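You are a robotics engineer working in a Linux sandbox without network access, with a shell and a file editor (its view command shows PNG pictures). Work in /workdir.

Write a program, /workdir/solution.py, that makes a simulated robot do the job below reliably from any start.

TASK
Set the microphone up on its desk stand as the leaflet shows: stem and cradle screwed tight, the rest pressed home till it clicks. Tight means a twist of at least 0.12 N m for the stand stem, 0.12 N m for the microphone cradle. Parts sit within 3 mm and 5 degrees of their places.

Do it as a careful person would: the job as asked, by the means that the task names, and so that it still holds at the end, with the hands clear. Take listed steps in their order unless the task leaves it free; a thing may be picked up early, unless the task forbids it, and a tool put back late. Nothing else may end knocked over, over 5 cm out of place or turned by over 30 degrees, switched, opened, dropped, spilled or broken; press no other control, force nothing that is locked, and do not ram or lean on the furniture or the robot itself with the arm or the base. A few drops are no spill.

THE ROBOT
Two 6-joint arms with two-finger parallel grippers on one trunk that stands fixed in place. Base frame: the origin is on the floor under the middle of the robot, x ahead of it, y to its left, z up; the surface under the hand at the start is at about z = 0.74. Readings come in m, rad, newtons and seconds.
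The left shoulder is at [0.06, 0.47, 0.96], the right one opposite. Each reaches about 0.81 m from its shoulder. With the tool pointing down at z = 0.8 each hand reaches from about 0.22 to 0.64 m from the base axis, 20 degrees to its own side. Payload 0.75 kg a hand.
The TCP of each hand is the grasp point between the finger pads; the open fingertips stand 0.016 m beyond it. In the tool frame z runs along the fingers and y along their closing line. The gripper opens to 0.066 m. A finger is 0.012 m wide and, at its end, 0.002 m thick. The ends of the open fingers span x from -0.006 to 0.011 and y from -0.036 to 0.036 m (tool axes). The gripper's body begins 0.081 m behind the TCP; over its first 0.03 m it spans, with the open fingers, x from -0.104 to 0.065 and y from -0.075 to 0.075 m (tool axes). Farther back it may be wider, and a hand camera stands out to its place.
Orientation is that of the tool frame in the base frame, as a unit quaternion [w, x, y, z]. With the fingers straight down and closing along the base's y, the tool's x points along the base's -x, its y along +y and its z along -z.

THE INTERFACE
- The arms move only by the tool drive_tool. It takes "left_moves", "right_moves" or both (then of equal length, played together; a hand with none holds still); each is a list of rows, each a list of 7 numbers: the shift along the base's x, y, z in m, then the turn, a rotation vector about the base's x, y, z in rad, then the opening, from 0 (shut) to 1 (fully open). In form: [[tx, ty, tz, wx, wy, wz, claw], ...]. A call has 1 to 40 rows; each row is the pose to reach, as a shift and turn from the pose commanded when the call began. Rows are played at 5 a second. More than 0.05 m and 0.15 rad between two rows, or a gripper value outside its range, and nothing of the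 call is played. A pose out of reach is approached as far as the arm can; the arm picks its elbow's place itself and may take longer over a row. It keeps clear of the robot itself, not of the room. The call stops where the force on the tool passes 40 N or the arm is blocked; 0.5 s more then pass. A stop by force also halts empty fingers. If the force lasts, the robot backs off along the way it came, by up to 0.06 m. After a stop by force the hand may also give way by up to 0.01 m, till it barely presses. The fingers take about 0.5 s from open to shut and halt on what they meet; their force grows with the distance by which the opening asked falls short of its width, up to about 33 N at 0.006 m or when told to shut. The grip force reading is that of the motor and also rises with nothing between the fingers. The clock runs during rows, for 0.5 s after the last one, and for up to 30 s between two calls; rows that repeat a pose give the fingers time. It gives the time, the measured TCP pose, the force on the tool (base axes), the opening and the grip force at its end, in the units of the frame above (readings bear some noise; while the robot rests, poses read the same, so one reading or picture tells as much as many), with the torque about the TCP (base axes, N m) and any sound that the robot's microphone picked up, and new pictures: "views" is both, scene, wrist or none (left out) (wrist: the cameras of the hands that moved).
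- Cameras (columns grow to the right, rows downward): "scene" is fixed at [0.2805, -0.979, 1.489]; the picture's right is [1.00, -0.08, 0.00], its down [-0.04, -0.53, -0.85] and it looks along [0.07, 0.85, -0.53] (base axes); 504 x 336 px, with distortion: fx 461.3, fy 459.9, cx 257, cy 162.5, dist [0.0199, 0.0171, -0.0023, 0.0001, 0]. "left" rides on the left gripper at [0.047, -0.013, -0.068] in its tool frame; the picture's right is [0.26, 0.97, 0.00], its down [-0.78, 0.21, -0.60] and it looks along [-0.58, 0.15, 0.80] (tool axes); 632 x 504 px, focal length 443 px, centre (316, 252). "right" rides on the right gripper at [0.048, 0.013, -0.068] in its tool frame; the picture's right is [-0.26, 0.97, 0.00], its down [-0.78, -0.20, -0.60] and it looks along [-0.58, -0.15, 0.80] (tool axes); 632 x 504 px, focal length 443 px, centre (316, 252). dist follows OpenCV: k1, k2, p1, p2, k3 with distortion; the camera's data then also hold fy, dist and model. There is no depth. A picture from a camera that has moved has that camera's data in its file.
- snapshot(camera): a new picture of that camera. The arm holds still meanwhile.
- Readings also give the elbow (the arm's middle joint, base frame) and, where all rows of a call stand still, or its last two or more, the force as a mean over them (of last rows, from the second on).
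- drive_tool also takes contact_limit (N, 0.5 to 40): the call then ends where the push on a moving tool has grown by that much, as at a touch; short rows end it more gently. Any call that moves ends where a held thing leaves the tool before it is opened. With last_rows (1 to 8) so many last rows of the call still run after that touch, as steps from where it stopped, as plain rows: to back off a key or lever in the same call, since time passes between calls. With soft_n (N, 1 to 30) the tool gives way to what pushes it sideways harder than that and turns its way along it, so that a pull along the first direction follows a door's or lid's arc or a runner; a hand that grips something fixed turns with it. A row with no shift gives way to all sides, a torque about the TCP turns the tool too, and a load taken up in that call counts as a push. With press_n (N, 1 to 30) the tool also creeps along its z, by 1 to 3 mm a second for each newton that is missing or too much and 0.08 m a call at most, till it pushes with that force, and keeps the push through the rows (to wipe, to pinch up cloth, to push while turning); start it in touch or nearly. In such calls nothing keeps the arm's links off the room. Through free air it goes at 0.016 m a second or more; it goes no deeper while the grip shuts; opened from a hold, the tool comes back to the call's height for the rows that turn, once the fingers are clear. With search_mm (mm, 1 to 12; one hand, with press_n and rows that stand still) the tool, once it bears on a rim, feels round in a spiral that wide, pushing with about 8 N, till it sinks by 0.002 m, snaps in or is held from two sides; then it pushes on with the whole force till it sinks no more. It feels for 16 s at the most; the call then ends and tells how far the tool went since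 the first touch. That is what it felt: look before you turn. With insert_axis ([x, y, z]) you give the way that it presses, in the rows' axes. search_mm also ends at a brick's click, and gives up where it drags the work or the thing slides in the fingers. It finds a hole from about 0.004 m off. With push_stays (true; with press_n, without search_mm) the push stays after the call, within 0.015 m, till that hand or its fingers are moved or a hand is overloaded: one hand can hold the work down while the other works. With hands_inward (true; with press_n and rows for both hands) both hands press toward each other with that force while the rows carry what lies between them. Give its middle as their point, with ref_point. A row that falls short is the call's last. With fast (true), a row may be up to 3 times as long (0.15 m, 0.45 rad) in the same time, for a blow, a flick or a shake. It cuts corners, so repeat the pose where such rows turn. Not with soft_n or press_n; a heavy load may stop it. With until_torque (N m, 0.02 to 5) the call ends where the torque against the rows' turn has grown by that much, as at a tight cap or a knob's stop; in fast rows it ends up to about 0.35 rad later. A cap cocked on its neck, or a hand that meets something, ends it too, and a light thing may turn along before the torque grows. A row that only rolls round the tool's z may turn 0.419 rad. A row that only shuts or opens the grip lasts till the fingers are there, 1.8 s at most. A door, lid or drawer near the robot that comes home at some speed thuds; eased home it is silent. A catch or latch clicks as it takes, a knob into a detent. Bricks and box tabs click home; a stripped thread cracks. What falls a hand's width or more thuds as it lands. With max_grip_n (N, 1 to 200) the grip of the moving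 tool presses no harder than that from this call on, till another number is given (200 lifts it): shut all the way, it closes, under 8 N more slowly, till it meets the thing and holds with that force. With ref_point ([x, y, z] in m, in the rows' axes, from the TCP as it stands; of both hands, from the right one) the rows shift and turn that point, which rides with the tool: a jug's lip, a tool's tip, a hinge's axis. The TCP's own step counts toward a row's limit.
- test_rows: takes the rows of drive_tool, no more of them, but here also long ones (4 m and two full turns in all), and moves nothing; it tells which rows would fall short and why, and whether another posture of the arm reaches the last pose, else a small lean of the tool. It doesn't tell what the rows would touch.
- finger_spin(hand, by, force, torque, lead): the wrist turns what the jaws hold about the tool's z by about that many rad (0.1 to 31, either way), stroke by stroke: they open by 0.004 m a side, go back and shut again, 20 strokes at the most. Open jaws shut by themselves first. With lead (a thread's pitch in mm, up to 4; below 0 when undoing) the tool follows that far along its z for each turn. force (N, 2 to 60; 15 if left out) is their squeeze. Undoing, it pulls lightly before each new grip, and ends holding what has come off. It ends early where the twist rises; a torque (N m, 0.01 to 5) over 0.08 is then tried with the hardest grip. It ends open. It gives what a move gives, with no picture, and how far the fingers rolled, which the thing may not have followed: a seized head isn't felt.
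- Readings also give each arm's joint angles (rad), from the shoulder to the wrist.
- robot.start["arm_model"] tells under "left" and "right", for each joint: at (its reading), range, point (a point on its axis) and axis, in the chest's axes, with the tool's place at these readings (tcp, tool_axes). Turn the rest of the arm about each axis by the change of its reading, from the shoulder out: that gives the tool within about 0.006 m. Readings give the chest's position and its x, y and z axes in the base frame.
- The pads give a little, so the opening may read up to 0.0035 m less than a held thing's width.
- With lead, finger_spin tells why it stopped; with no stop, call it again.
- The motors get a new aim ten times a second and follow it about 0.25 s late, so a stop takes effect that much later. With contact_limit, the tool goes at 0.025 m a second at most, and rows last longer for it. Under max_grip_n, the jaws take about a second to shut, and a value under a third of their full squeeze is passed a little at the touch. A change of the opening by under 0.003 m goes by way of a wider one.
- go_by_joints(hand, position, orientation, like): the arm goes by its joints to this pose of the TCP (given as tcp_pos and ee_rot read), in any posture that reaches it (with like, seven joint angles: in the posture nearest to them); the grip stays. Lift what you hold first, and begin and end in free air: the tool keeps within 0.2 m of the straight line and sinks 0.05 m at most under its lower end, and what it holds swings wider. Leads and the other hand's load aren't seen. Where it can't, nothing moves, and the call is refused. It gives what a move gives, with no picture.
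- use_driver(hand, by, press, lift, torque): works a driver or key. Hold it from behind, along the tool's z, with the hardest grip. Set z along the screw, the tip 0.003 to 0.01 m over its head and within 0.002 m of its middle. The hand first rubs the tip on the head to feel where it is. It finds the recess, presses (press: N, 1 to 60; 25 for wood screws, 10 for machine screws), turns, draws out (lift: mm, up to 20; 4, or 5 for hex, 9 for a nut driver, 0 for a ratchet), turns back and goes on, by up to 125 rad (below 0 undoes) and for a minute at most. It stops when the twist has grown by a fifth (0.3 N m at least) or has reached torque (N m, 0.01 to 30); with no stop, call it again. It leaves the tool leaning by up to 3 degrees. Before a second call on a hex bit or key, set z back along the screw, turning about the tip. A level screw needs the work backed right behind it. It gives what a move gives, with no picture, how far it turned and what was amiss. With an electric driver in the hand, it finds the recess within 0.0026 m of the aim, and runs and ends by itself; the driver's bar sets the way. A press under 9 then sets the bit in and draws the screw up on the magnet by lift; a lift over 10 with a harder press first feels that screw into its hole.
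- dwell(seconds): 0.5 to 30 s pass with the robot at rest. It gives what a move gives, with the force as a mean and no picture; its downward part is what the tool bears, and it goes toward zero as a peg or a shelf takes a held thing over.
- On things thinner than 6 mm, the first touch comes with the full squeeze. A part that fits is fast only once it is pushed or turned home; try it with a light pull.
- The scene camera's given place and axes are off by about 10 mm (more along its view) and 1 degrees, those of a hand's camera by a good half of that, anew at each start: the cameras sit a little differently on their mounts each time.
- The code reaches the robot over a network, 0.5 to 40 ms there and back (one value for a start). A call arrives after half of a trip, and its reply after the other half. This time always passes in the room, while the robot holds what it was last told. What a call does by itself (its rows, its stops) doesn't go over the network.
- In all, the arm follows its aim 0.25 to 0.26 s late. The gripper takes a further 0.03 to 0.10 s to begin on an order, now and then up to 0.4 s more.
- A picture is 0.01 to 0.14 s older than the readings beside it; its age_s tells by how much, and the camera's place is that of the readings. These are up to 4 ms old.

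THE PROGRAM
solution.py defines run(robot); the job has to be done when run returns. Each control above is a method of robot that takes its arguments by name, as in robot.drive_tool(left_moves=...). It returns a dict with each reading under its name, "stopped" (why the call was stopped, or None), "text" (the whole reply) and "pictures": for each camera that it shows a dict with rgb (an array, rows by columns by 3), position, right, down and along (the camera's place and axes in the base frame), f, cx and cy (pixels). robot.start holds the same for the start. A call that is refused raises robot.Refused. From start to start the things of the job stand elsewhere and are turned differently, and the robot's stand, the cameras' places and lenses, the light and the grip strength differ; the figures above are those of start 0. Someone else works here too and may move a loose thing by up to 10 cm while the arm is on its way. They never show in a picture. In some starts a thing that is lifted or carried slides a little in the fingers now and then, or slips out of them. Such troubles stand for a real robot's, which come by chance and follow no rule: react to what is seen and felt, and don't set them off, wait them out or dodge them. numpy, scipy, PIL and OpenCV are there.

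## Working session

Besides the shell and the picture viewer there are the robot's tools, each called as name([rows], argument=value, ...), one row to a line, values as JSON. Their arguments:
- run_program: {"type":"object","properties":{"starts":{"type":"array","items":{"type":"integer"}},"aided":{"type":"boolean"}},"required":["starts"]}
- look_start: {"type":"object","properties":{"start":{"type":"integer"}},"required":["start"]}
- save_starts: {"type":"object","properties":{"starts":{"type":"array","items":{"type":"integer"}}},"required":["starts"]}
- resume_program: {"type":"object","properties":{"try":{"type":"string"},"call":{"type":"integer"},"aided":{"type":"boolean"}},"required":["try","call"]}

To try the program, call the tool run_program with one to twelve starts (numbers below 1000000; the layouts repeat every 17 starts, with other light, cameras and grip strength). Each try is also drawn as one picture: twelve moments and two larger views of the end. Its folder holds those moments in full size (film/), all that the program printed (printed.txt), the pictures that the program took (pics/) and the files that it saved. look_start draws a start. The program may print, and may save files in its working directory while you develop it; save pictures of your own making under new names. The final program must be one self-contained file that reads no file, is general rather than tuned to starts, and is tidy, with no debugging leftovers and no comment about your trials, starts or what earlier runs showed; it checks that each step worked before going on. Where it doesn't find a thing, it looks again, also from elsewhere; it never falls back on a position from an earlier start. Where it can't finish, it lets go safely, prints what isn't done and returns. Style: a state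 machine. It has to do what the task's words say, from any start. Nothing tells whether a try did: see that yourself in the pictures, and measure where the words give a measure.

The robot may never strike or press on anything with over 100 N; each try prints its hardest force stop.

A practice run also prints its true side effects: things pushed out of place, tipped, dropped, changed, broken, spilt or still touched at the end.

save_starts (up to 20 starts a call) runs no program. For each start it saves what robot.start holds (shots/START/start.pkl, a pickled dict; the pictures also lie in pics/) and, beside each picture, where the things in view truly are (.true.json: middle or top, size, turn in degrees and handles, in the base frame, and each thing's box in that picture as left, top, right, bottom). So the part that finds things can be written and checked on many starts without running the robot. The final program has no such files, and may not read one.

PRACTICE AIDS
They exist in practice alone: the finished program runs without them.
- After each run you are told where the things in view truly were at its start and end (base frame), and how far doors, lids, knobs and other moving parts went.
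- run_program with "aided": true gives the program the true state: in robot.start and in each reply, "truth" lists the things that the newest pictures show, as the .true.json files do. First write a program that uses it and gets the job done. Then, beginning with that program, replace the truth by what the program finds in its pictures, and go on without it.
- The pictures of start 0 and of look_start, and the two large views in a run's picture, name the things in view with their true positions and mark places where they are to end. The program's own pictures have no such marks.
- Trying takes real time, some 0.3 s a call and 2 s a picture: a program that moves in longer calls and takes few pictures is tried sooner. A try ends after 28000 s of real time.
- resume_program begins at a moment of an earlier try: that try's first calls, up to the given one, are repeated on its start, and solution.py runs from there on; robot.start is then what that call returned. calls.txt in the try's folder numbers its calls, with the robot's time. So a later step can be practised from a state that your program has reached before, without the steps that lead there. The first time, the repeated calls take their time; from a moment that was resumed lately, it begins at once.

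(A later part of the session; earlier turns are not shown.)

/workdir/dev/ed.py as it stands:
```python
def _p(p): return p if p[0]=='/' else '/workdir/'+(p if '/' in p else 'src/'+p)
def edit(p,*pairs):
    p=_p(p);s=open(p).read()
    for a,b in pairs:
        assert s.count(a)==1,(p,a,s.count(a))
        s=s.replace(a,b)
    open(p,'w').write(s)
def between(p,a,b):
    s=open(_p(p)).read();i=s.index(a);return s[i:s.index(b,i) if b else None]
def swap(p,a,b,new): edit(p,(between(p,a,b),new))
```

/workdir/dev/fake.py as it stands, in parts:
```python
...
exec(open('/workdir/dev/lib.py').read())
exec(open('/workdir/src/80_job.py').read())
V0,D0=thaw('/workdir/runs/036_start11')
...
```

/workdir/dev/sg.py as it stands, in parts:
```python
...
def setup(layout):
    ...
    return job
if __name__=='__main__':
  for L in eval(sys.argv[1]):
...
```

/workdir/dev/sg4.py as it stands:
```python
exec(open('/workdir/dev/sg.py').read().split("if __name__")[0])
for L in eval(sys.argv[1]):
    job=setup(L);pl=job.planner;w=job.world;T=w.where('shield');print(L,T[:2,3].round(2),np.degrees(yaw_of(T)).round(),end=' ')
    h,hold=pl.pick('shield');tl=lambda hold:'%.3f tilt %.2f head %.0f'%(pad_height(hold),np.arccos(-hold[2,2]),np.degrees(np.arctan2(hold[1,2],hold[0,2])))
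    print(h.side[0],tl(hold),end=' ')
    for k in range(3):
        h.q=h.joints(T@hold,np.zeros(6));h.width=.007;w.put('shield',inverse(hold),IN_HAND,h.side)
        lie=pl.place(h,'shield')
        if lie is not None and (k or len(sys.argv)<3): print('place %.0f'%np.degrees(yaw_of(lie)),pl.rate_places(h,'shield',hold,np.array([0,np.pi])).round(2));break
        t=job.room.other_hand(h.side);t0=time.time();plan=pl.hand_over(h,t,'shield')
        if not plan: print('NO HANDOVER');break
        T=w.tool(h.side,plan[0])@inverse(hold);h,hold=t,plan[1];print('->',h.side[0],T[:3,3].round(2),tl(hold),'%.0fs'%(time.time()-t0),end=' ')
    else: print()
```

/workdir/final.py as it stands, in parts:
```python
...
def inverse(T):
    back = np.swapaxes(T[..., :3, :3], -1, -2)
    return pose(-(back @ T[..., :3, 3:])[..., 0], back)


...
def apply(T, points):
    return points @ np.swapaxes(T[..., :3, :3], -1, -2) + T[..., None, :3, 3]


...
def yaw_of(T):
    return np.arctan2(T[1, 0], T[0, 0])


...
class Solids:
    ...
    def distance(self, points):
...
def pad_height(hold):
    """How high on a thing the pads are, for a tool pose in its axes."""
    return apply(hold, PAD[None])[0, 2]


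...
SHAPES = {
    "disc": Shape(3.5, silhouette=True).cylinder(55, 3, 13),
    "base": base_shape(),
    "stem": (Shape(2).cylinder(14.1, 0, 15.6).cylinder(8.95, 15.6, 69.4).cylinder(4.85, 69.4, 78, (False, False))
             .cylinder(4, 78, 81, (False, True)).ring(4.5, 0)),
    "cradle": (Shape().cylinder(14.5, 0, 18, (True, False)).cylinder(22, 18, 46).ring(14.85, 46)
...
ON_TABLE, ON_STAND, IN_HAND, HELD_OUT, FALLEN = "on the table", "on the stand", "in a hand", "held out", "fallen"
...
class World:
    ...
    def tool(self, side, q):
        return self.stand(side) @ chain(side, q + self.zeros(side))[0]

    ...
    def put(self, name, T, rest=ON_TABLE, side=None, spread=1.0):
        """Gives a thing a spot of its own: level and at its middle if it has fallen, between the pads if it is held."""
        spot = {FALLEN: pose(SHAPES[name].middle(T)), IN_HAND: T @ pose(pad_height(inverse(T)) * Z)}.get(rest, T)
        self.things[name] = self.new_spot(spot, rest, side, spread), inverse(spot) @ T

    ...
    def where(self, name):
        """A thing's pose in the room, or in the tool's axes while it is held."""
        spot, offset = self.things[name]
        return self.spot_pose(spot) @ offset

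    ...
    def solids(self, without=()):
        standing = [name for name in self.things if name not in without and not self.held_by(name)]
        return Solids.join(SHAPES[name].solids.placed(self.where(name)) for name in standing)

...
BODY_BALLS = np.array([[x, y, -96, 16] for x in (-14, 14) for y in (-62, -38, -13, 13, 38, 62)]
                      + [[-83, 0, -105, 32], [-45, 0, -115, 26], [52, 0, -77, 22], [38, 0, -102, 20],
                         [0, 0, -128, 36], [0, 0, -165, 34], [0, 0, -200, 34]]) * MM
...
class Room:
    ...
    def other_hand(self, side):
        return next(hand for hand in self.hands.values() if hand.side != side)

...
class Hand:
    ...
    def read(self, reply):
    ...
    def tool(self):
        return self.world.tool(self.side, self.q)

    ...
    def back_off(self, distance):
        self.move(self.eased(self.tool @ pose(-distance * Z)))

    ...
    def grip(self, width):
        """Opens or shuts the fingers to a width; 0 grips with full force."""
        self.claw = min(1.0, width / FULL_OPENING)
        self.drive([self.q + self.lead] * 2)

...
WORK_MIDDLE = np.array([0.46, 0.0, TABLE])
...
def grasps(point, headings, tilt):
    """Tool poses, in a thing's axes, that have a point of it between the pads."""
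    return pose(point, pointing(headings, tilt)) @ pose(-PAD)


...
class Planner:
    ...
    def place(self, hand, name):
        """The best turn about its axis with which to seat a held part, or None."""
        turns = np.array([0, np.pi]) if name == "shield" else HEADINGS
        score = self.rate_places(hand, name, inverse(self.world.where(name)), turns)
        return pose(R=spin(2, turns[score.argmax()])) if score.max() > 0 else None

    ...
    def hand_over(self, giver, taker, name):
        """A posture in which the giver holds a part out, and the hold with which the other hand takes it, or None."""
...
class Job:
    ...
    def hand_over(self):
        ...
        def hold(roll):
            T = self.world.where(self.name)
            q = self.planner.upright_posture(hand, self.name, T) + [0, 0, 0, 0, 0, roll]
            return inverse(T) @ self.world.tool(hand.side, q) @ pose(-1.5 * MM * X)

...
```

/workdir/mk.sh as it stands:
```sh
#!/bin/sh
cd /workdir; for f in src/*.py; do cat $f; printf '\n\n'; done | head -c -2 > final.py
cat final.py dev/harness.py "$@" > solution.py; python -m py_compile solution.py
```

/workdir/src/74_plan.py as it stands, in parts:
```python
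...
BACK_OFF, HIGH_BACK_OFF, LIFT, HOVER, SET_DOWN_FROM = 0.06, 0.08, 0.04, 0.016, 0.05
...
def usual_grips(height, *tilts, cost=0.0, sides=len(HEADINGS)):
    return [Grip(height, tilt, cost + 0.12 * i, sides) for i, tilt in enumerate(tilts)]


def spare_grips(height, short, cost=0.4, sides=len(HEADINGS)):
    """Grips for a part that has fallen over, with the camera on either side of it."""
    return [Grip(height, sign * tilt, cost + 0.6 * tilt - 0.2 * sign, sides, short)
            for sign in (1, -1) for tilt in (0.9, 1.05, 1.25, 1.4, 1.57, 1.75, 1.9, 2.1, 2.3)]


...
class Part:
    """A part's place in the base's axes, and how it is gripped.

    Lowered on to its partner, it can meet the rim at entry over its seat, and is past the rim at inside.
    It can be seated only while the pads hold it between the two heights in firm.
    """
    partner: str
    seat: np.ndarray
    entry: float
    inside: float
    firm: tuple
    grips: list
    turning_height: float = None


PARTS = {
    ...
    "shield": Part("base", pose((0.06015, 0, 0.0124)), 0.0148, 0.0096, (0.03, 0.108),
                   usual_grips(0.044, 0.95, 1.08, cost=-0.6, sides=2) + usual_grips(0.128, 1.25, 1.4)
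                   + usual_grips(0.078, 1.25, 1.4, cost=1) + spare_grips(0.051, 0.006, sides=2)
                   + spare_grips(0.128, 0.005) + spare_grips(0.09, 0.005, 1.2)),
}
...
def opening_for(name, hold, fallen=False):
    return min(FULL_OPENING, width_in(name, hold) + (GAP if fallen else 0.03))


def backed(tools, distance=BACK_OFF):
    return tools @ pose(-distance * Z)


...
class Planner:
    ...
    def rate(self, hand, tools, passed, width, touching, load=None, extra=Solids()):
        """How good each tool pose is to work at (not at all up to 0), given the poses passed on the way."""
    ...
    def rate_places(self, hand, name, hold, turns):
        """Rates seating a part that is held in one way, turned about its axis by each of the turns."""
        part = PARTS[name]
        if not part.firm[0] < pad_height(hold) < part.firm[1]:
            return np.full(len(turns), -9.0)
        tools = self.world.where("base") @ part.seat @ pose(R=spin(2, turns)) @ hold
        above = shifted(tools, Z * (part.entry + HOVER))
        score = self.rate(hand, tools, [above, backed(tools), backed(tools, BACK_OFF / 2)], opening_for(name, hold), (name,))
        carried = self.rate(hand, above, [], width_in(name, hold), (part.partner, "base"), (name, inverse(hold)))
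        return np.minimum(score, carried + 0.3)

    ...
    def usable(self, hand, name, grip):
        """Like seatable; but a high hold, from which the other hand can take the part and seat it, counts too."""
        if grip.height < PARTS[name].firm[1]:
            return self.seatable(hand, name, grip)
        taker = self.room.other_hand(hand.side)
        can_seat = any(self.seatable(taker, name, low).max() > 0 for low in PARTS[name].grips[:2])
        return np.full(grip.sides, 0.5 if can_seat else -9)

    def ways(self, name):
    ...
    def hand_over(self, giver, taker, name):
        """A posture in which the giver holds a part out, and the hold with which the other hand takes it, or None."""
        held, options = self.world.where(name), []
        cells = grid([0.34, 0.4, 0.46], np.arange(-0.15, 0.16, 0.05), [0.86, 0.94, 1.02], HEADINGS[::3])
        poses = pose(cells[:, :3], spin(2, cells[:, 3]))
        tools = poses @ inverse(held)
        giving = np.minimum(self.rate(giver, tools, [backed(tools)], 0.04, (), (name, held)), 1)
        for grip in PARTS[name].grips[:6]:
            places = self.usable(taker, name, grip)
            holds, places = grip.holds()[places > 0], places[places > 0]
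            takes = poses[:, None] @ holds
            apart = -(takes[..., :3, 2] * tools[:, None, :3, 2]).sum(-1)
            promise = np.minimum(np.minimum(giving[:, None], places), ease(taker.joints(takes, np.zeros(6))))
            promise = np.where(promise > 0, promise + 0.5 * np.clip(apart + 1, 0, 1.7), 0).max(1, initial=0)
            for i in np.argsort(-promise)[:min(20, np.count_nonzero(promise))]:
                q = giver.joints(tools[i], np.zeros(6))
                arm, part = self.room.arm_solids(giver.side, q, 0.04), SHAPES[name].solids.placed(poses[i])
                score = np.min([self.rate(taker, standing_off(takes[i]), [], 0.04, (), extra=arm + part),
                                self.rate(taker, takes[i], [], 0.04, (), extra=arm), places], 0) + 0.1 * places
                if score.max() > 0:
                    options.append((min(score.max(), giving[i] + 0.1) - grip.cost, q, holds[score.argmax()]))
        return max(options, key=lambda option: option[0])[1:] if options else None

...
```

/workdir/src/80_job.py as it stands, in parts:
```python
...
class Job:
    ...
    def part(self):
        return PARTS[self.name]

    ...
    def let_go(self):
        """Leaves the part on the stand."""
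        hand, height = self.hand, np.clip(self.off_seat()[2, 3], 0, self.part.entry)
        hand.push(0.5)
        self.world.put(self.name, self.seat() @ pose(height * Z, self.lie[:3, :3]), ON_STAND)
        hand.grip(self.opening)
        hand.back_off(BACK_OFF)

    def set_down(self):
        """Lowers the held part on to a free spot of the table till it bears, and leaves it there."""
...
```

```bash
cd /workdir && export OMP_NUM_THREADS=1 OPENBLAS_NUM_THREADS=1; python - <<'E'
exec(open('/workdir/dev/ed.py').read())
edit('74_plan.py',
('usual_grips(0.044, 0.95, 1.08, cost=-0.6, sides=2)','usual_grips(0.044, 1.08, 1.02, cost=-0.6, sides=2)'),
('''    turning_height: float = None
''','''    turning_height: float = None
    back_off: float = BACK_OFF
'''),
('spare_grips(0.09, 0.005, 1.2)),','spare_grips(0.09, 0.005, 1.2), back_off=0.035),'),
('''        score = self.rate(hand, tools, [above, backed(tools), backed(tools, BACK_OFF / 2)], opening_for(name, hold), (name,))
''','''        passed = above, backed(tools, part.back_off / 2), backed(tools, part.back_off)
        score = self.rate(hand, tools, passed, opening_for(name, hold), (name,))
'''))
edit('80_job.py',('''        hand.grip(self.opening)
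        hand.back_off(BACK_OFF)

    def set_down''','''        hand.grip(self.opening)
        hand.back_off(self.part.back_off)

    def set_down'''))
E
./mk.sh; (python dev/sg4.py 'range(9)' > /tmp/a.txt 2>&1 &  python dev/sg4.py 'range(9,17)' > /tmp/b.txt 2>&1; wait; cat /tmp/a.txt /tmp/b.txt);  python dev/sg4.py '[0,3,9,15]' again
```

```text
0 [0.41 0.16] -58.0 l 0.128 tilt 1.25 head 15 -> r [ 0.34 -0.15  0.94] 0.044 tilt 1.08 head 180 1s place 0 [ 1.02 -9.  ]
1 [0.58 0.09] -68.0 l 0.128 tilt 1.25 head 25 -> r [ 0.34 -0.15  0.86] 0.044 tilt 1.08 head 180 1s place 0 [ 1.02 -9.  ]
2 [0.44 0.2 ] -48.0 l 0.128 tilt 1.25 head 15 -> r [0.4  0.15 1.02] 0.044 tilt 1.08 head 180 1s place 0 [ 0.79 -9.  ]
3 [0.6  0.02] -68.0 l 0.128 tilt 1.25 head 10 -> r [ 0.34 -0.15  0.86] 0.044 tilt 1.08 head 180 1s place 0 [ 0.94 -9.  ]
4 [0.5  0.04] -33.0 l 0.128 tilt 1.25 head -5 -> r [ 0.34 -0.15  0.94] 0.044 tilt 1.08 head 180 1s place 0 [ 0.93 -9.  ]
5 [ 0.58 -0.04] -56.0 l 0.128 tilt 1.25 head 30 -> r [ 0.34 -0.15  0.86] 0.044 tilt 1.08 head 180 1s place 0 [ 0.93 -9.  ]
6 [0.47 0.14] -70.0 l 0.128 tilt 1.25 head 30 -> r [0.34 0.05 1.02] 0.044 tilt 1.02 head 180 1s place 0 [ 1.01 -9.  ]
7 [0.41 0.11] -31.0 l 0.128 tilt 1.25 head -15 -> r [ 0.34 -0.15  0.94] 0.044 tilt 1.02 head 180 1s place 0 [ 1.01 -9.  ]
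8 [0.57 0.1 ] -39.0 l 0.128 tilt 1.25 head 5 -> r [0.34 0.1  1.02] 0.044 tilt 1.08 head 180 1s place 0 [ 1.02 -9.  ]
9 [ 0.52 -0.  ] -27.0 l 0.128 tilt 1.25 head -35 -> r [ 0.34 -0.15  1.02] 0.044 tilt 1.08 head 180 1s place 0 [ 0.94 -9.  ]
10 [0.42 0.1 ] -60.0 l 0.128 tilt 1.25 head 15 -> r [ 0.34 -0.15  0.94] 0.044 tilt 1.08 head 180 1s place 0 [ 1.02 -9.  ]
11 [0.45 0.08] -7.0 l 0.128 tilt 1.25 head -40 -> r [0.34 0.05 1.02] 0.044 tilt 1.08 head 180 1s place 0 [ 1.02 -9.  ]
12 [0.45 0.21] -67.0 l 0.128 tilt 1.25 head 35 -> r [0.46 0.   1.02] 0.044 tilt 1.08 head 180 1s place 0 [ 1.02 -9.  ]
13 [0.5  0.16] -22.0 l 0.128 tilt 1.25 head -15 -> r [ 0.34 -0.15  0.94] 0.044 tilt 1.08 head 180 1s place 0 [ 1.02 -9.  ]
14 [0.43 0.2 ] -43.0 l 0.128 tilt 1.25 head 5 -> r [ 0.34 -0.15  0.94] 0.044 tilt 1.08 head 180 1s place 0 [ 0.79 -9.  ]
15 [0.51 0.17] -35.0 l 0.128 tilt 1.25 head 0 -> r [ 0.34 -0.15  0.94] 0.044 tilt 1.02 head 180 1s place 0 [ 0.69 -9.  ]
16 [0.48 0.08] -76.0 l 0.128 tilt 1.25 head 35 -> r [0.4  0.15 1.02] 0.044 tilt 1.02 head 180 1s place 0 [ 1.01 -9.  ]
0 [0.41 0.16] -58.0 l 0.128 tilt 1.25 head 15 -> r [ 0.34 -0.15  0.94] 0.044 tilt 1.08 head 180 1s place 0 [ 1.02 -9.  ]
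3 [0.6  0.02] -68.0 l 0.128 tilt 1.25 head 10 -> r [ 0.34 -0.15  0.86] 0.044 tilt 1.08 head 180 1s place 0 [ 0.94 -9.  ]
9 [ 0.52 -0.  ] -27.0 l 0.128 tilt 1.25 head -35 -> r [ 0.34 -0.15  1.02] 0.044 tilt 1.08 head 180 1s place 0 [ 0.94 -9.  ]
15 [0.51 0.17] -35.0 l 0.128 tilt 1.25 head 0 -> r [ 0.34 -0.15  0.94] 0.044 tilt 1.02 head 180 1s place 0 [ 0.69 -9.  ]
```

```bash
cd /workdir && export OMP_NUM_THREADS=1 OPENBLAS_NUM_THREADS=1; cat > dev/sg5.py <<'E'
exec(open('/workdir/dev/sg.py').read().split("if __name__")[0])
tl=lambda hold:'%.3f tilt %.2f head %.0f'%(pad_height(hold),np.arccos(-hold[2,2]),np.degrees(np.arctan2(hold[1,2],hold[0,2])))
for L in eval(sys.argv[1]):
  for side,H,t,a in eval(sys.argv[2]):
    job=setup(L);pl=job.planner;w=job.world;h=job.hands[side];hold=grasps(Z*H,np.radians(a),t);print(L,side[0],tl(hold),end=' ')
    for k in range(4):
        h.width=.007;w.put('shield',inverse(hold),IN_HAND,h.side)
        lie=pl.place(h,'shield')
        if lie is not None and k: print('place %.0f'%np.degrees(yaw_of(lie)));break
        t=job.room.other_hand(h.side);t0=time.time();plan=pl.hand_over(h,t,'shield')
        if not plan: print('NO HANDOVER');break
        T=w.tool(h.side,plan[0])@inverse(hold);h,hold=t,plan[1];print('->',h.side[0],T[:3,3].round(2),tl(hold),end=' ')
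    else: print()
E
python dev/sg5.py '[0,9,15]' '[("right",.044,1.08,180),("right",.078,1.25,90),("right",.06,1.25,120),("right",.1,1.3,45),("right",.128,1.25,90),("left",.1,1.25,0),("left",.085,1.25,0),("left",.128,1.25,90),("left",.128,1.25,180),("left",.15,1.25,0),("right",.128,1.57,0),("left",.128,-1.57,0)]'
```

```text
0 r 0.044 tilt 1.08 head 180 -> l [0.4  0.   0.94] 0.128 tilt 1.25 head 0 -> r [ 0.34 -0.15  0.94] 0.044 tilt 1.08 head 180 place 0
0 r 0.078 tilt 1.25 head 90 -> l [0.34 0.   1.02] 0.128 tilt 1.25 head -145 -> r [ 0.34 -0.15  0.94] 0.044 tilt 1.08 head 0 place 180
0 r 0.060 tilt 1.25 head 120 -> l [ 0.46 -0.1   0.86] 0.128 tilt 1.25 head 0 -> r [ 0.34 -0.15  0.94] 0.044 tilt 1.08 head 180 place 0
0 r 0.100 tilt 1.30 head 45 -> l [0.34 0.05 0.86] 0.128 tilt 1.25 head -135 -> r [ 0.34 -0.15  0.94] 0.044 tilt 1.08 head 0 place 180
0 r 0.128 tilt 1.25 head 90 -> l [0.4  0.1  0.86] 0.078 tilt 1.25 head -85 place 180
0 l 0.100 tilt 1.25 head 0 -> r [ 0.34 -0.15  0.94] 0.044 tilt 1.08 head 180 place 0
0 l 0.085 tilt 1.25 head 0 -> r [0.34 0.15 1.02] 0.044 tilt 1.08 head 180 place 0
0 l 0.128 tilt 1.25 head 90 -> r [0.34 0.   1.02] 0.078 tilt 1.25 head -30 place 180
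0 l 0.128 tilt 1.25 head 180 -> r [0.34 0.15 0.86] 0.044 tilt 1.08 head 0 place 180
0 l 0.150 tilt 1.25 head 0 -> r [0.34 0.05 1.02] 0.044 tilt 1.08 head 180 place 0
0 r 0.128 tilt 1.57 head 0 NO HANDOVER
0 l 0.128 tilt 1.57 head 180 -> r [ 0.34 -0.15  0.94] 0.044 tilt 1.08 head 0 place 180
9 r 0.044 tilt 1.08 head 180 -> l [ 0.34 -0.15  1.02] 0.128 tilt 1.25 head 0 -> r [ 0.34 -0.15  0.94] 0.044 tilt 1.08 head 180 place 0
9 r 0.078 tilt 1.25 head 90 -> l [0.34 0.05 0.86] 0.128 tilt 1.25 head -70 -> r [0.34 0.05 1.02] 0.044 tilt 1.08 head 180 place 0
9 r 0.060 tilt 1.25 head 120 -> l [0.34 0.1  0.86] 0.128 tilt 1.25 head 0 -> r [ 0.34 -0.15  0.94] 0.044 tilt 1.08 head 180 place 0
9 r 0.100 tilt 1.30 head 45 -> l [0.34 0.05 0.86] 0.128 tilt 1.25 head -135 -> r [0.34 0.05 0.94] 0.044 tilt 1.08 head 0 place 180
9 r 0.128 tilt 1.25 head 90 NO HANDOVER
9 l 0.100 tilt 1.25 head 0 -> r [0.34 0.1  1.02] 0.044 tilt 1.08 head 180 place 0
9 l 0.085 tilt 1.25 head 0 -> r [0.34 0.1  1.02] 0.044 tilt 1.08 head 180 place 0
9 l 0.128 tilt 1.25 head 90 -> r [ 0.34 -0.15  0.86] 0.078 tilt 1.25 head -150 place 0
9 l 0.128 tilt 1.25 head 180 -> r [ 0.34 -0.1   0.86] 0.044 tilt 1.08 head 0 place 180
9 l 0.150 tilt 1.25 head 0 -> r [0.46 0.1  1.02] 0.044 tilt 1.08 head 180 place 0
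9 r 0.128 tilt 1.57 head 0 NO HANDOVER
9 l 0.128 tilt 1.57 head 180 -> r [ 0.34 -0.1   0.86] 0.044 tilt 1.08 head 0 place 180
15 r 0.044 tilt 1.08 head 180 -> l [0.46 0.1  1.02] 0.128 tilt 1.25 head 0 -> r [ 0.34 -0.15  0.94] 0.044 tilt 1.02 head 180 place 0
15 r 0.078 tilt 1.25 head 90 -> l [0.4  0.15 0.94] 0.128 tilt 1.25 head -115 -> r [ 0.34 -0.    1.02] 0.044 tilt 1.02 head 0 place 180
15 r 0.060 tilt 1.25 head 120 -> l [0.34 0.1  1.02] 0.128 tilt 1.25 head 0 -> r [ 0.34 -0.15  0.94] 0.044 tilt 1.02 head 180 place 0
15 r 0.100 tilt 1.30 head 45 -> l [0.34 0.1  0.94] 0.128 tilt 1.25 head -135 -> r [ 0.34 -0.15  0.94] 0.044 tilt 1.02 head 0 place 180
15 r 0.128 tilt 1.25 head 90 NO HANDOVER
15 l 0.100 tilt 1.25 head 0 -> r [ 0.34 -0.15  0.94] 0.044 tilt 1.02 head 180 place 0
15 l 0.085 tilt 1.25 head 0 -> r [0.46 0.15 0.94] 0.044 tilt 1.02 head 180 place 0
15 l 0.128 tilt 1.25 head 90 -> r [0.34 0.15 0.94] 0.078 tilt 1.25 head -35 place 180
15 l 0.128 tilt 1.25 head 180 -> r [0.34 0.1  1.02] 0.044 tilt 1.02 head 0 place 180
15 l 0.150 tilt 1.25 head 0 -> r [0.46 0.15 0.94] 0.044 tilt 1.02 head 180 place 0
15 r 0.128 tilt 1.57 head 0 NO HANDOVER
15 l 0.128 tilt 1.57 head 180 -> r [0.4  0.05 1.02] 0.044 tilt 1.02 head 0 place 180
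```

```bash
cd /workdir && export OMP_NUM_THREADS=1 OPENBLAS_NUM_THREADS=1; python - <<'E'
exec(open('/workdir/dev/ed.py').read())
edit('74_plan.py',
('''        return np.full(grip.sides, 0.5 if can_seat else -9)
''','''        return np.where(can_seat, 0.3 + 0.2 * np.cos(grip.headings) ** 2, -9)
'''),
('''            places = self.usable(taker, name, grip)
            holds, places = grip.holds()[places > 0], places[places > 0]
''','''            holds, places = grip.holds(), self.usable(taker, name, grip)
            gaps = SHAPES[name].solids.distance(apply(holds, BODY_BALLS[:, :3]).reshape(-1, 3)).reshape(len(holds), -1)
            good = (places > 0) & ((gaps - BODY_BALLS[:, 3]).min(1) > 0.01)
            holds, places = holds[good], places[good]
'''),
('''        giving = np.minimum(self.rate(giver, tools, [backed(tools)], 0.04, (), (name, held)), 1)
''','''        giving = np.minimum(self.rate(giver, tools, [backed(tools)], 0.04, (), (name, held)), 1)
        remote = 0.5 * np.linalg.norm(cells[:, :3] - WORK_MIDDLE, axis=1)
'''),
('''options.append((min(score.max(), giving[i] + 0.1) - grip.cost, q, holds[score.argmax()]))''',
'''merit = min(score.max(), giving[i] + 0.1) - grip.cost - remote[i]
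                    options.append((merit, q, holds[score.argmax()]))'''),
('''            for i in np.argsort(-promise)[:min(20''','''            for i in np.argsort(remote - promise)[:min(20'''))
edit('74_plan.py',('np.argsort(remote - promise)','np.argsort(remote * (promise > 0) - promise - (promise > 0))'))
edit('74_plan.py',('''            promise = np.where(promise > 0, promise + 0.5 * np.clip(apart + 1, 0, 1.7), 0).max(1, initial=0)
            for i in np.argsort(remote * (promise > 0) - promise - (promise > 0))[:min(20, np.count_nonzero(promise))]:''',
'''            promise = np.where(promise > 0, promise + 0.5 * np.clip(apart + 1, 0, 1.7), -9).max(1, initial=-9)
            for i in np.argsort(remote - promise)[:min(20, np.sum(promise > 0))]:'''))
E
./mk.sh; (python dev/sg4.py 'range(17)' > /tmp/a.txt 2>&1 & python dev/sg5.py '[9]' '[("right",.044,1.08,180),("right",.078,1.25,90),("right",.06,1.25,120),("right",.1,1.3,45)]' > /tmp/b.txt 2>&1; wait; cat /tmp/a.txt /tmp/b.txt)
```

```text
0 [0.41 0.16] -58.0 l 0.128 tilt 1.25 head 0 -> r [ 0.34 -0.    0.86] 0.044 tilt 1.08 head 180 1s place 0 [ 1.02 -9.  ]
1 [0.58 0.09] -68.0 l 0.128 tilt 1.25 head 5 -> r [ 0.34 -0.    0.86] 0.044 tilt 1.08 head 180 1s place 0 [ 1.02 -9.  ]
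2 [0.44 0.2 ] -48.0 l 0.128 tilt 1.25 head 0 -> r [ 0.4  -0.    0.86] 0.044 tilt 1.08 head 180 1s place 0 [ 0.79 -9.  ]
3 [0.6  0.02] -68.0 l 0.128 tilt 1.25 head 10 -> r [ 0.4  -0.05  0.86] 0.044 tilt 1.08 head 180 1s place 0 [ 0.94 -9.  ]
4 [0.5  0.04] -33.0 l 0.128 tilt 1.25 head 0 -> r [0.4  0.1  0.86] 0.044 tilt 1.02 head 180 1s place 0 [ 0.92 -9.  ]
5 [ 0.58 -0.04] -56.0 l 0.128 tilt 1.25 head -5 -> r [0.34 0.   0.86] 0.044 tilt 1.08 head 180 1s place 0 [ 0.93 -9.  ]
6 [0.47 0.14] -70.0 l 0.128 tilt 1.25 head 20 -> r [0.4  0.05 0.86] 0.044 tilt 1.02 head 180 1s place 0 [ 1.01 -9.  ]
7 [0.41 0.11] -31.0 l 0.128 tilt 1.25 head 0 -> r [ 0.34 -0.    0.86] 0.044 tilt 1.02 head 180 1s place 0 [ 1.01 -9.  ]
8 [0.57 0.1 ] -39.0 l 0.128 tilt 1.25 head 0 -> r [ 0.34 -0.    0.86] 0.044 tilt 1.08 head 180 1s place 0 [ 1.02 -9.  ]
9 [ 0.52 -0.  ] -27.0 l 0.128 tilt 1.25 head 0 -> r [ 0.4  -0.    0.86] 0.044 tilt 1.08 head 180 1s place 0 [ 0.94 -9.  ]
10 [0.42 0.1 ] -60.0 l 0.128 tilt 1.25 head 5 -> r [ 0.34 -0.05  0.86] 0.044 tilt 1.08 head 180 1s place 0 [ 1.02 -9.  ]
11 [0.45 0.08] -7.0 l 0.128 tilt 1.25 head 0 -> r [ 0.34 -0.05  0.86] 0.044 tilt 1.08 head 180 1s place 0 [ 1.02 -9.  ]
12 [0.45 0.21] -67.0 l 0.128 tilt 1.25 head 25 -> r [ 0.4  -0.05  0.86] 0.044 tilt 1.08 head 180 1s place 0 [ 1.02 -9.  ]
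13 [0.5  0.16] -22.0 l 0.128 tilt 1.25 head 0 -> r [ 0.34 -0.    0.86] 0.044 tilt 1.08 head 180 1s place 0 [ 1.02 -9.  ]
14 [0.43 0.2 ] -43.0 l 0.128 tilt 1.25 head 0 -> r [ 0.4  -0.    0.86] 0.044 tilt 1.08 head 180 1s place 0 [ 0.79 -9.  ]
15 [0.51 0.17] -35.0 l 0.128 tilt 1.25 head 0 -> r [ 0.4  -0.05  0.86] 0.044 tilt 1.02 head 180 1s place 0 [ 0.69 -9.  ]
16 [0.48 0.08] -76.0 l 0.128 tilt 1.25 head 15 -> r [0.4  0.05 0.86] 0.044 tilt 1.02 head 180 1s place 0 [ 1.01 -9.  ]
9 r 0.044 tilt 1.08 head 180 -> l [ 0.4  -0.    0.86] 0.128 tilt 1.25 head 0 -> r [ 0.4  -0.    0.86] 0.044 tilt 1.08 head 180 place 0
9 r 0.078 tilt 1.25 head 90 -> l [0.46 0.   0.86] 0.128 tilt 1.25 head -10 -> r [0.4  0.   0.86] 0.044 tilt 1.08 head 180 place 0
9 r 0.060 tilt 1.25 head 120 -> l [0.46 0.   0.86] 0.128 tilt 1.25 head 0 -> r [ 0.4  -0.    0.86] 0.044 tilt 1.08 head 180 place 0
9 r 0.100 tilt 1.30 head 45 -> l [ 0.34 -0.05  0.86] 0.128 tilt 1.25 head -135 -> r [0.46 0.   0.86] 0.044 tilt 1.08 head 0 place 180
```

```bash
cd /workdir && export OMP_NUM_THREADS=1 OPENBLAS_NUM_THREADS=1; python - <<'E'
exec(open('/workdir/dev/ed.py').read())
edit('74_plan.py',
('''        remote = 0.5 * np.linalg.norm(cells[:, :3] - WORK_MIDDLE, axis=1)
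''','''        free = np.minimum(self.world.solids().distance(cells[:, :3]), 0.12)
        awkward = 0.4 * np.linalg.norm(cells[:, :3] - WORK_MIDDLE, axis=1) - 1.5 * free
'''),('grip.cost - remote[i]','grip.cost - awkward[i]'),('np.argsort(remote - promise)','np.argsort(awkward - promise)'))
E
./mk.sh; (python dev/sg4.py 'range(9)' > /tmp/a.txt 2>&1 &  python dev/sg4.py 'range(9,17)' > /tmp/b.txt 2>&1; wait; cat /tmp/a.txt /tmp/b.txt | cut -c1-110); (python dev/fake.py 'range(17)' '[0]' > /tmp/a.txt 2>&1 & python dev/fake.py 'range(17)' '[1]' > /tmp/b.txt 2>&1; wait; cat /tmp/a.txt /tmp/b.txt | sed 's/stroke [rl] [0-9.]*;* *//g' | cut -c1-260)
```

```text
0 [0.41 0.16] -58.0 l 0.128 tilt 1.25 head 0 -> r [ 0.34 -0.1   0.86] 0.044 tilt 1.08 head 180 1s place 0 [ 1.
1 [0.58 0.09] -68.0 l 0.128 tilt 1.25 head 5 -> r [ 0.34 -0.1   0.86] 0.044 tilt 1.08 head 180 1s place 0 [ 1.
2 [0.44 0.2 ] -48.0 l 0.128 tilt 1.25 head 0 -> r [ 0.4  -0.05  0.86] 0.044 tilt 1.08 head 180 1s place 0 [ 0.
3 [0.6  0.02] -68.0 l 0.128 tilt 1.25 head 10 -> r [0.34 0.   0.86] 0.044 tilt 1.08 head 180 1s place 0 [ 0.94
4 [0.5  0.04] -33.0 l 0.128 tilt 1.25 head 0 -> r [0.34 0.1  0.86] 0.044 tilt 1.08 head 180 1s place 0 [ 0.93 
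5 [ 0.58 -0.04] -56.0 l 0.128 tilt 1.25 head -5 -> r [0.34 0.   0.86] 0.044 tilt 1.08 head 180 1s place 0 [ 0.
6 [0.47 0.14] -70.0 l 0.128 tilt 1.25 head 20 -> r [0.34 0.1  0.86] 0.044 tilt 1.02 head 180 1s place 0 [ 1.01
7 [0.41 0.11] -31.0 l 0.128 tilt 1.25 head 0 -> r [ 0.34 -0.15  0.86] 0.044 tilt 1.02 head 180 1s place 0 [ 1.
8 [0.57 0.1 ] -39.0 l 0.128 tilt 1.25 head 0 -> r [ 0.34 -0.1   0.86] 0.044 tilt 1.08 head 180 1s place 0 [ 1.
9 [ 0.52 -0.  ] -27.0 l 0.128 tilt 1.25 head 0 -> r [ 0.4  -0.    0.86] 0.044 tilt 1.08 head 180 1s place 0 [ 
10 [0.42 0.1 ] -60.0 l 0.128 tilt 1.25 head 5 -> r [0.34 0.05 0.86] 0.044 tilt 1.08 head 180 1s place 0 [ 1.02
11 [0.45 0.08] -7.0 l 0.128 tilt 1.25 head 0 -> r [0.34 0.15 0.86] 0.044 tilt 1.08 head 180 1s place 0 [ 1.02 
12 [0.45 0.21] -67.0 l 0.128 tilt 1.25 head 25 -> r [ 0.34 -0.1   0.86] 0.044 tilt 1.08 head 180 1s place 0 [ 
13 [0.5  0.16] -22.0 l 0.128 tilt 1.25 head 0 -> r [ 0.34 -0.1   0.86] 0.044 tilt 1.08 head 180 1s place 0 [ 1
14 [0.43 0.2 ] -43.0 l 0.128 tilt 1.25 head 0 -> r [ 0.4  -0.05  0.86] 0.044 tilt 1.08 head 180 1s place 0 [ 0
15 [0.51 0.17] -35.0 l 0.128 tilt 1.25 head 0 -> r [0.34 0.05 0.86] 0.044 tilt 1.02 head 180 1s place 0 [ 0.69
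16 [0.48 0.08] -76.0 l 0.128 tilt 1.25 head 15 -> r [0.34 0.1  0.86] 0.044 tilt 1.02 head 180 1s place 0 [ 1.0
0 0 OK 552s cpu 15s free 6 at press body ['g', 'press', 'lower'] hand_over shield
1 0 OK 521s cpu 13s free 6 at press body ['g', 'press', 'lower'] hand_over shield
2 0 OK 507s cpu 13s free 6 at press body ['g', 'press', 'lower'] hand_over shield
3 0 OK 541s cpu 12s free 6 at press body ['g', 'press', 'lower'] draw_base_near stem; hand_over shield
4 0 OK 528s cpu 12s free 6 at press body ['g', 'press', 'lower'] hand_over shield
5 0 OK 536s cpu 12s free 4 at hand_over shield ['hand_over', 'reach_for', 'move'] hand_over shield
6 0 OK 556s cpu 10s free 6 at press body ['g', 'press', 'lower'] draw_base_near stem; hand_over shield
7 0 OK 549s cpu 10s free 6 at press body ['g', 'press', 'lower'] draw_base_near stem; hand_over shield
8 0 OK 529s cpu 9s free 6 at press body ['g', 'press', 'lower'] hand_over shield
9 0 OK 557s cpu 9s free 3 at start_thread cradle ['run', 'g', 'start_thread'] hand_over shield
10 0 OK 527s cpu 12s free 6 at start_thread stem ['run', 'g', 'start_thread'] hand_over shield
11 0 OK 524s cpu 11s free 6 at press body ['g', 'press', 'lower'] hand_over shield
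12 0 OK 550s cpu 13s free 6 at press body ['g', 'press', 'lower'] hand_over shield
13 0 OK 547s cpu 13s free 6 at press body ['g', 'press', 'lower'] hand_over shield
14 0 OK 522s cpu 11s free 6 at press body ['g', 'press', 'lower'] hand_over shield
15 0 OK 551s cpu 12s free 6 at press body ['g', 'press', 'lower'] draw_base_near stem; hand_over shield
16 0 OK 560s cpu 16s free 3 at screw stem ['use', 'park', 'travel'] draw_base_near stem; hand_over shield
0 1 OK 552s cpu 15s free 6 at press body ['g', 'press', 'lower'] moved grille [0.52 0.1 ]; moved cradle [ 0.4  -0.17]; hand_over shield
1 1 OK 519s cpu 12s free 6 at press body ['g', 'press', 'lower'] moved holder [0.62 0.12]; moved grille [0.49 0.16]; hand_over shield
2 1 OK 550s cpu 12s free 4 at pick stem ['reach_for', 'settle', 'move'] moved stem [0.6  0.09]; moved base [0.5  0.03]; draw_base_near stem; hand_over shield
3 1 OK 524s cpu 12s free 6 at press body ['g', 'press', 'lower'] moved holder [0.62 0.11]; moved stem [ 0.51 -0.28]; draw_base_near stem; hand_over shield
4 1 OK 525s cpu 12s free 6 at press body ['g', 'press', 'lower'] moved grille [0.4  0.03]; moved cradle [ 0.34 -0.19]; hand_over shield
5 1 OK 565s cpu 12s free 4 at start_thread cradle ['run', 'g', 'start_thread'] moved holder [ 0.56 -0.1 ]; moved cradle [ 0.51 -0.28]; hand_over shield
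6 1 OK 556s cpu 10s free 6 at press body ['g', 'press', 'lower'] moved grille [ 0.37 -0.13]; moved stem [0.58 0.23]; draw_base_near stem; hand_over shield
7 1 OK 550s cpu 10s free 6 at press body ['g', 'press', 'lower'] moved base [ 0.48 -0.01]; moved cradle [0.5  0.17]; draw_base_near stem; hand_over shield
8 1 OK 528s cpu 9s free 6 at press body ['g', 'press', 'lower'] moved grille [0.62 0.01]; hand_over shield
9 1 OK 555s cpu 9s free 1 at start_thread stem ['let_go', 'back_off', 'move'] moved cradle [ 0.37 -0.21]; moved stem [ 0.34 -0.02]; hand_over shield
10 1 OK 519s cpu 12s free 6 at press body ['g', 'press', 'lower'] moved stem [ 0.6  -0.01]; moved grille [0.3  0.02]; hand_over shield
11 1 OK 529s cpu 10s free 3 at start_thread stem ['let_go', 'back_off', 'move'] moved stem [ 0.26 -0.23]; moved base [ 0.35 -0.04]; hand_over shield
12 1 OK 505s cpu 10s free 6 at press body ['g', 'press', 'lower'] moved base [ 0.44 -0.04]; moved grille [0.36 0.19]; 
13 1 OK 516s cpu 11s free 6 at press body ['g', 'press', 'lower'] moved holder [0.54 0.23]; moved base [0.34 0.02]; hand_over shield
14 1 OK 530s cpu 11s free 6 at press body ['g', 'press', 'lower'] moved base [0.45 0.06]; moved body [ 0.63 -0.06]; hand_over shield
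15 1 OK 549s cpu 10s free 6 at press body ['g', 'press', 'lower'] moved body [ 0.28 -0.22]; moved cradle [ 0.6 -0.2]; draw_base_near stem; hand_over shield
16 1 OK 536s cpu 12s free 6 at press body ['g', 'press', 'lower'] moved holder [0.57 0.12]; moved grille [0.59 0.22]; draw_base_near stem; hand_over shield
```

```bash
cd /workdir && cp -r src bak/src_n; ./mk.sh; cat dev/harness.py
```

```text
import pickle, time, os, traceback
np.set_printoptions(precision=4, suppress=True, linewidth=170)
VERBOSE=0;LOGF=open('log.txt','w')
NAMES={'stand stem':'stem','microphone body':'body','mesh grille':'grille','microphone cradle':'cradle','stand base':'base','shield holder':'holder','pop shield':'shield'}
def say(*a): print(*a,file=LOGF,flush=True)
class Spy:
    def __init__(s,robot): s.r=robot;s.start=robot.start;s.Refused=robot.Refused;s.n=0;s.log=[];s.truth={};s.clock=0
    def __getattr__(s,name):
        f=getattr(s.r,name)
        def call(**k):
            r=f(**k);s.n+=1;s.clock=r.get('clock',s.clock)
            for t in r.get('truth') or []: s.truth[NAMES.get(t['name'],t['name'])]=t
            s.log.append((name,k,{a:b for a,b in r.items() if a!='pictures'}))
            if r.get('stopped') or r.get('heard'): say('  !',s.n,r.get('stopped'),r.get('heard'))
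            return r
        return call
def overlay(w,v,names):
    im=(255*(v.rgb[...,::-1]/255.)**.7).astype(np.uint8).copy()
    for n in names:
        T=w.before_camera(v,n)
        for u in v.project(apply(T,w.edges(v,n,T)[0])):
            if (abs(u)<2000).all(): cv2.circle(im,tuple((u+.5).astype(int).tolist()),1,(0,255,0),-1)
    return np.ascontiguousarray(im[::-1,::-1])
def instrument(job,spy):
    w=job.world;os.makedirs('ov',exist_ok=True)
    def state(n):
        f=getattr(job,n)
        def g(*a):
            say('==',spy.n,'t%.0f'%spy.clock,n,job.name,job.hand and job.hand.side,*a)
            try: return f(*a)
            except Trouble as t: say('  TROUBLE',t);raise
            except Exception: print(traceback.format_exc()[-700:]);raise
        setattr(job,n,g)
    for n in 'survey find draw_base_near pick hand_over carry enter start_thread screw press check recover finish put_down give_up'.split():
        if hasattr(job,n): state(n)
    sh=w.shows
    def shows(v,n):
        r=sh(v,n);r and r>.2 and say('  shows',n,len(v),round(r,2),w.where(n)[:3,3].round(3),np.degrees(lean_of(w.where(n))).round());return r
    w.shows=shows
    fit=job.scout.fit
    def fit2(view,*names):
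        old={n:w.where(n) for n in names};k=w.views.index(view)
        try: fit(view,*names)
        finally:
            out=[]
            for n in names:
                seen=view.sightings.get(w.things[n][0]);d=untwist(inverse(old[n])@w.where(n))
                out.append('%s %s'%(n,seen and 'q%.2f/%d d%s%s'%(seen.quality,seen.count,(d[:3]*1e3).round(1),np.degrees(d[3:]).round(1)+0)))
                t=spy.truth.get(n)
            if job.name in names and 'base' in names:
                T=job.off_seat();out.append('off%s l%.1f'%((T[:3,3]*1e3).round(1),np.degrees(lean_of(T))))
                t=spy.truth.get(job.name)
                if t: out.append('T%s %s'%(t['centre'],t.get('tilt')))
            say('  v%d c%d'%(k,spy.n),view.side[0],*out)
            cv2.imwrite('ov/%03d.jpg'%k,overlay(w,view,names))
    job.scout.fit=fit2
    for h in job.hands.values():
        def wrap_(h,n,show):
            f=getattr(h,n)
            def g(*a,**k):
                r=f(*a,**k);s=show(h,a,k)
                if s: say('    ',n,s)
                return r
            setattr(h,n,g)
        wrap_(h,'move',lambda h,a,k:VERBOSE and 'err %s dq %s lead %s'%(((h.tool[:3,3]-a[0][:3,3])*1e3).round(1),((h.q-h.joints(a[0]))*1e3).round(1),((h.lead-h.slack(h.q)[0])*1e3).round(1)))
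        wrap_(h,'grip',lambda h,a,k:a[0]==0 and 'w%.4f'%h.width)
        wrap_(h,'roll',lambda h,a,k:a[0]>0 and '%.2f q6 %.2f tw %.3f Fz %.1f'%(a[0],h.q[5],h.twist,h.force[2]))
        wrap_(h,'follow',lambda h,a,k:len(a)>1 and job.name in w.things and a[1] not in(.5,6,8,10) and 'F%g Fz %.1f off%s'%(a[1],h.force[2],(job.off_seat()[:3,3]*1e3).round(1)))
def run(robot):
    spy=Spy(robot);t=time.process_time();job=Job(spy);instrument(job,spy);w=job.world
    try: MAIN(job,spy)
    except Exception: print(traceback.format_exc()[-900:])
    import resource;print(spy.n,'calls, cpu %.0f, %d MB'%(time.process_time()-t,resource.getrusage(0).ru_maxrss/1024),[s for s in job.stage.values()])
    for v in w.views: v.maps={}
    V=[dict(side=v.side,q=v.q,width=v.width,on_tool=v.on_tool,rgb=np.asarray(v.rgb).astype(np.uint8,copy=False),focal=v.focal) for v in w.views]
    pickle.dump(dict(views=V,log=spy.log,x=w.x[:36],things={n:w.where(n) for n in w.things},clutter=job.room.clutter,mounts=w.mounts),open('state.pkl','wb'))
def MAIN(job,spy): job.run()
```

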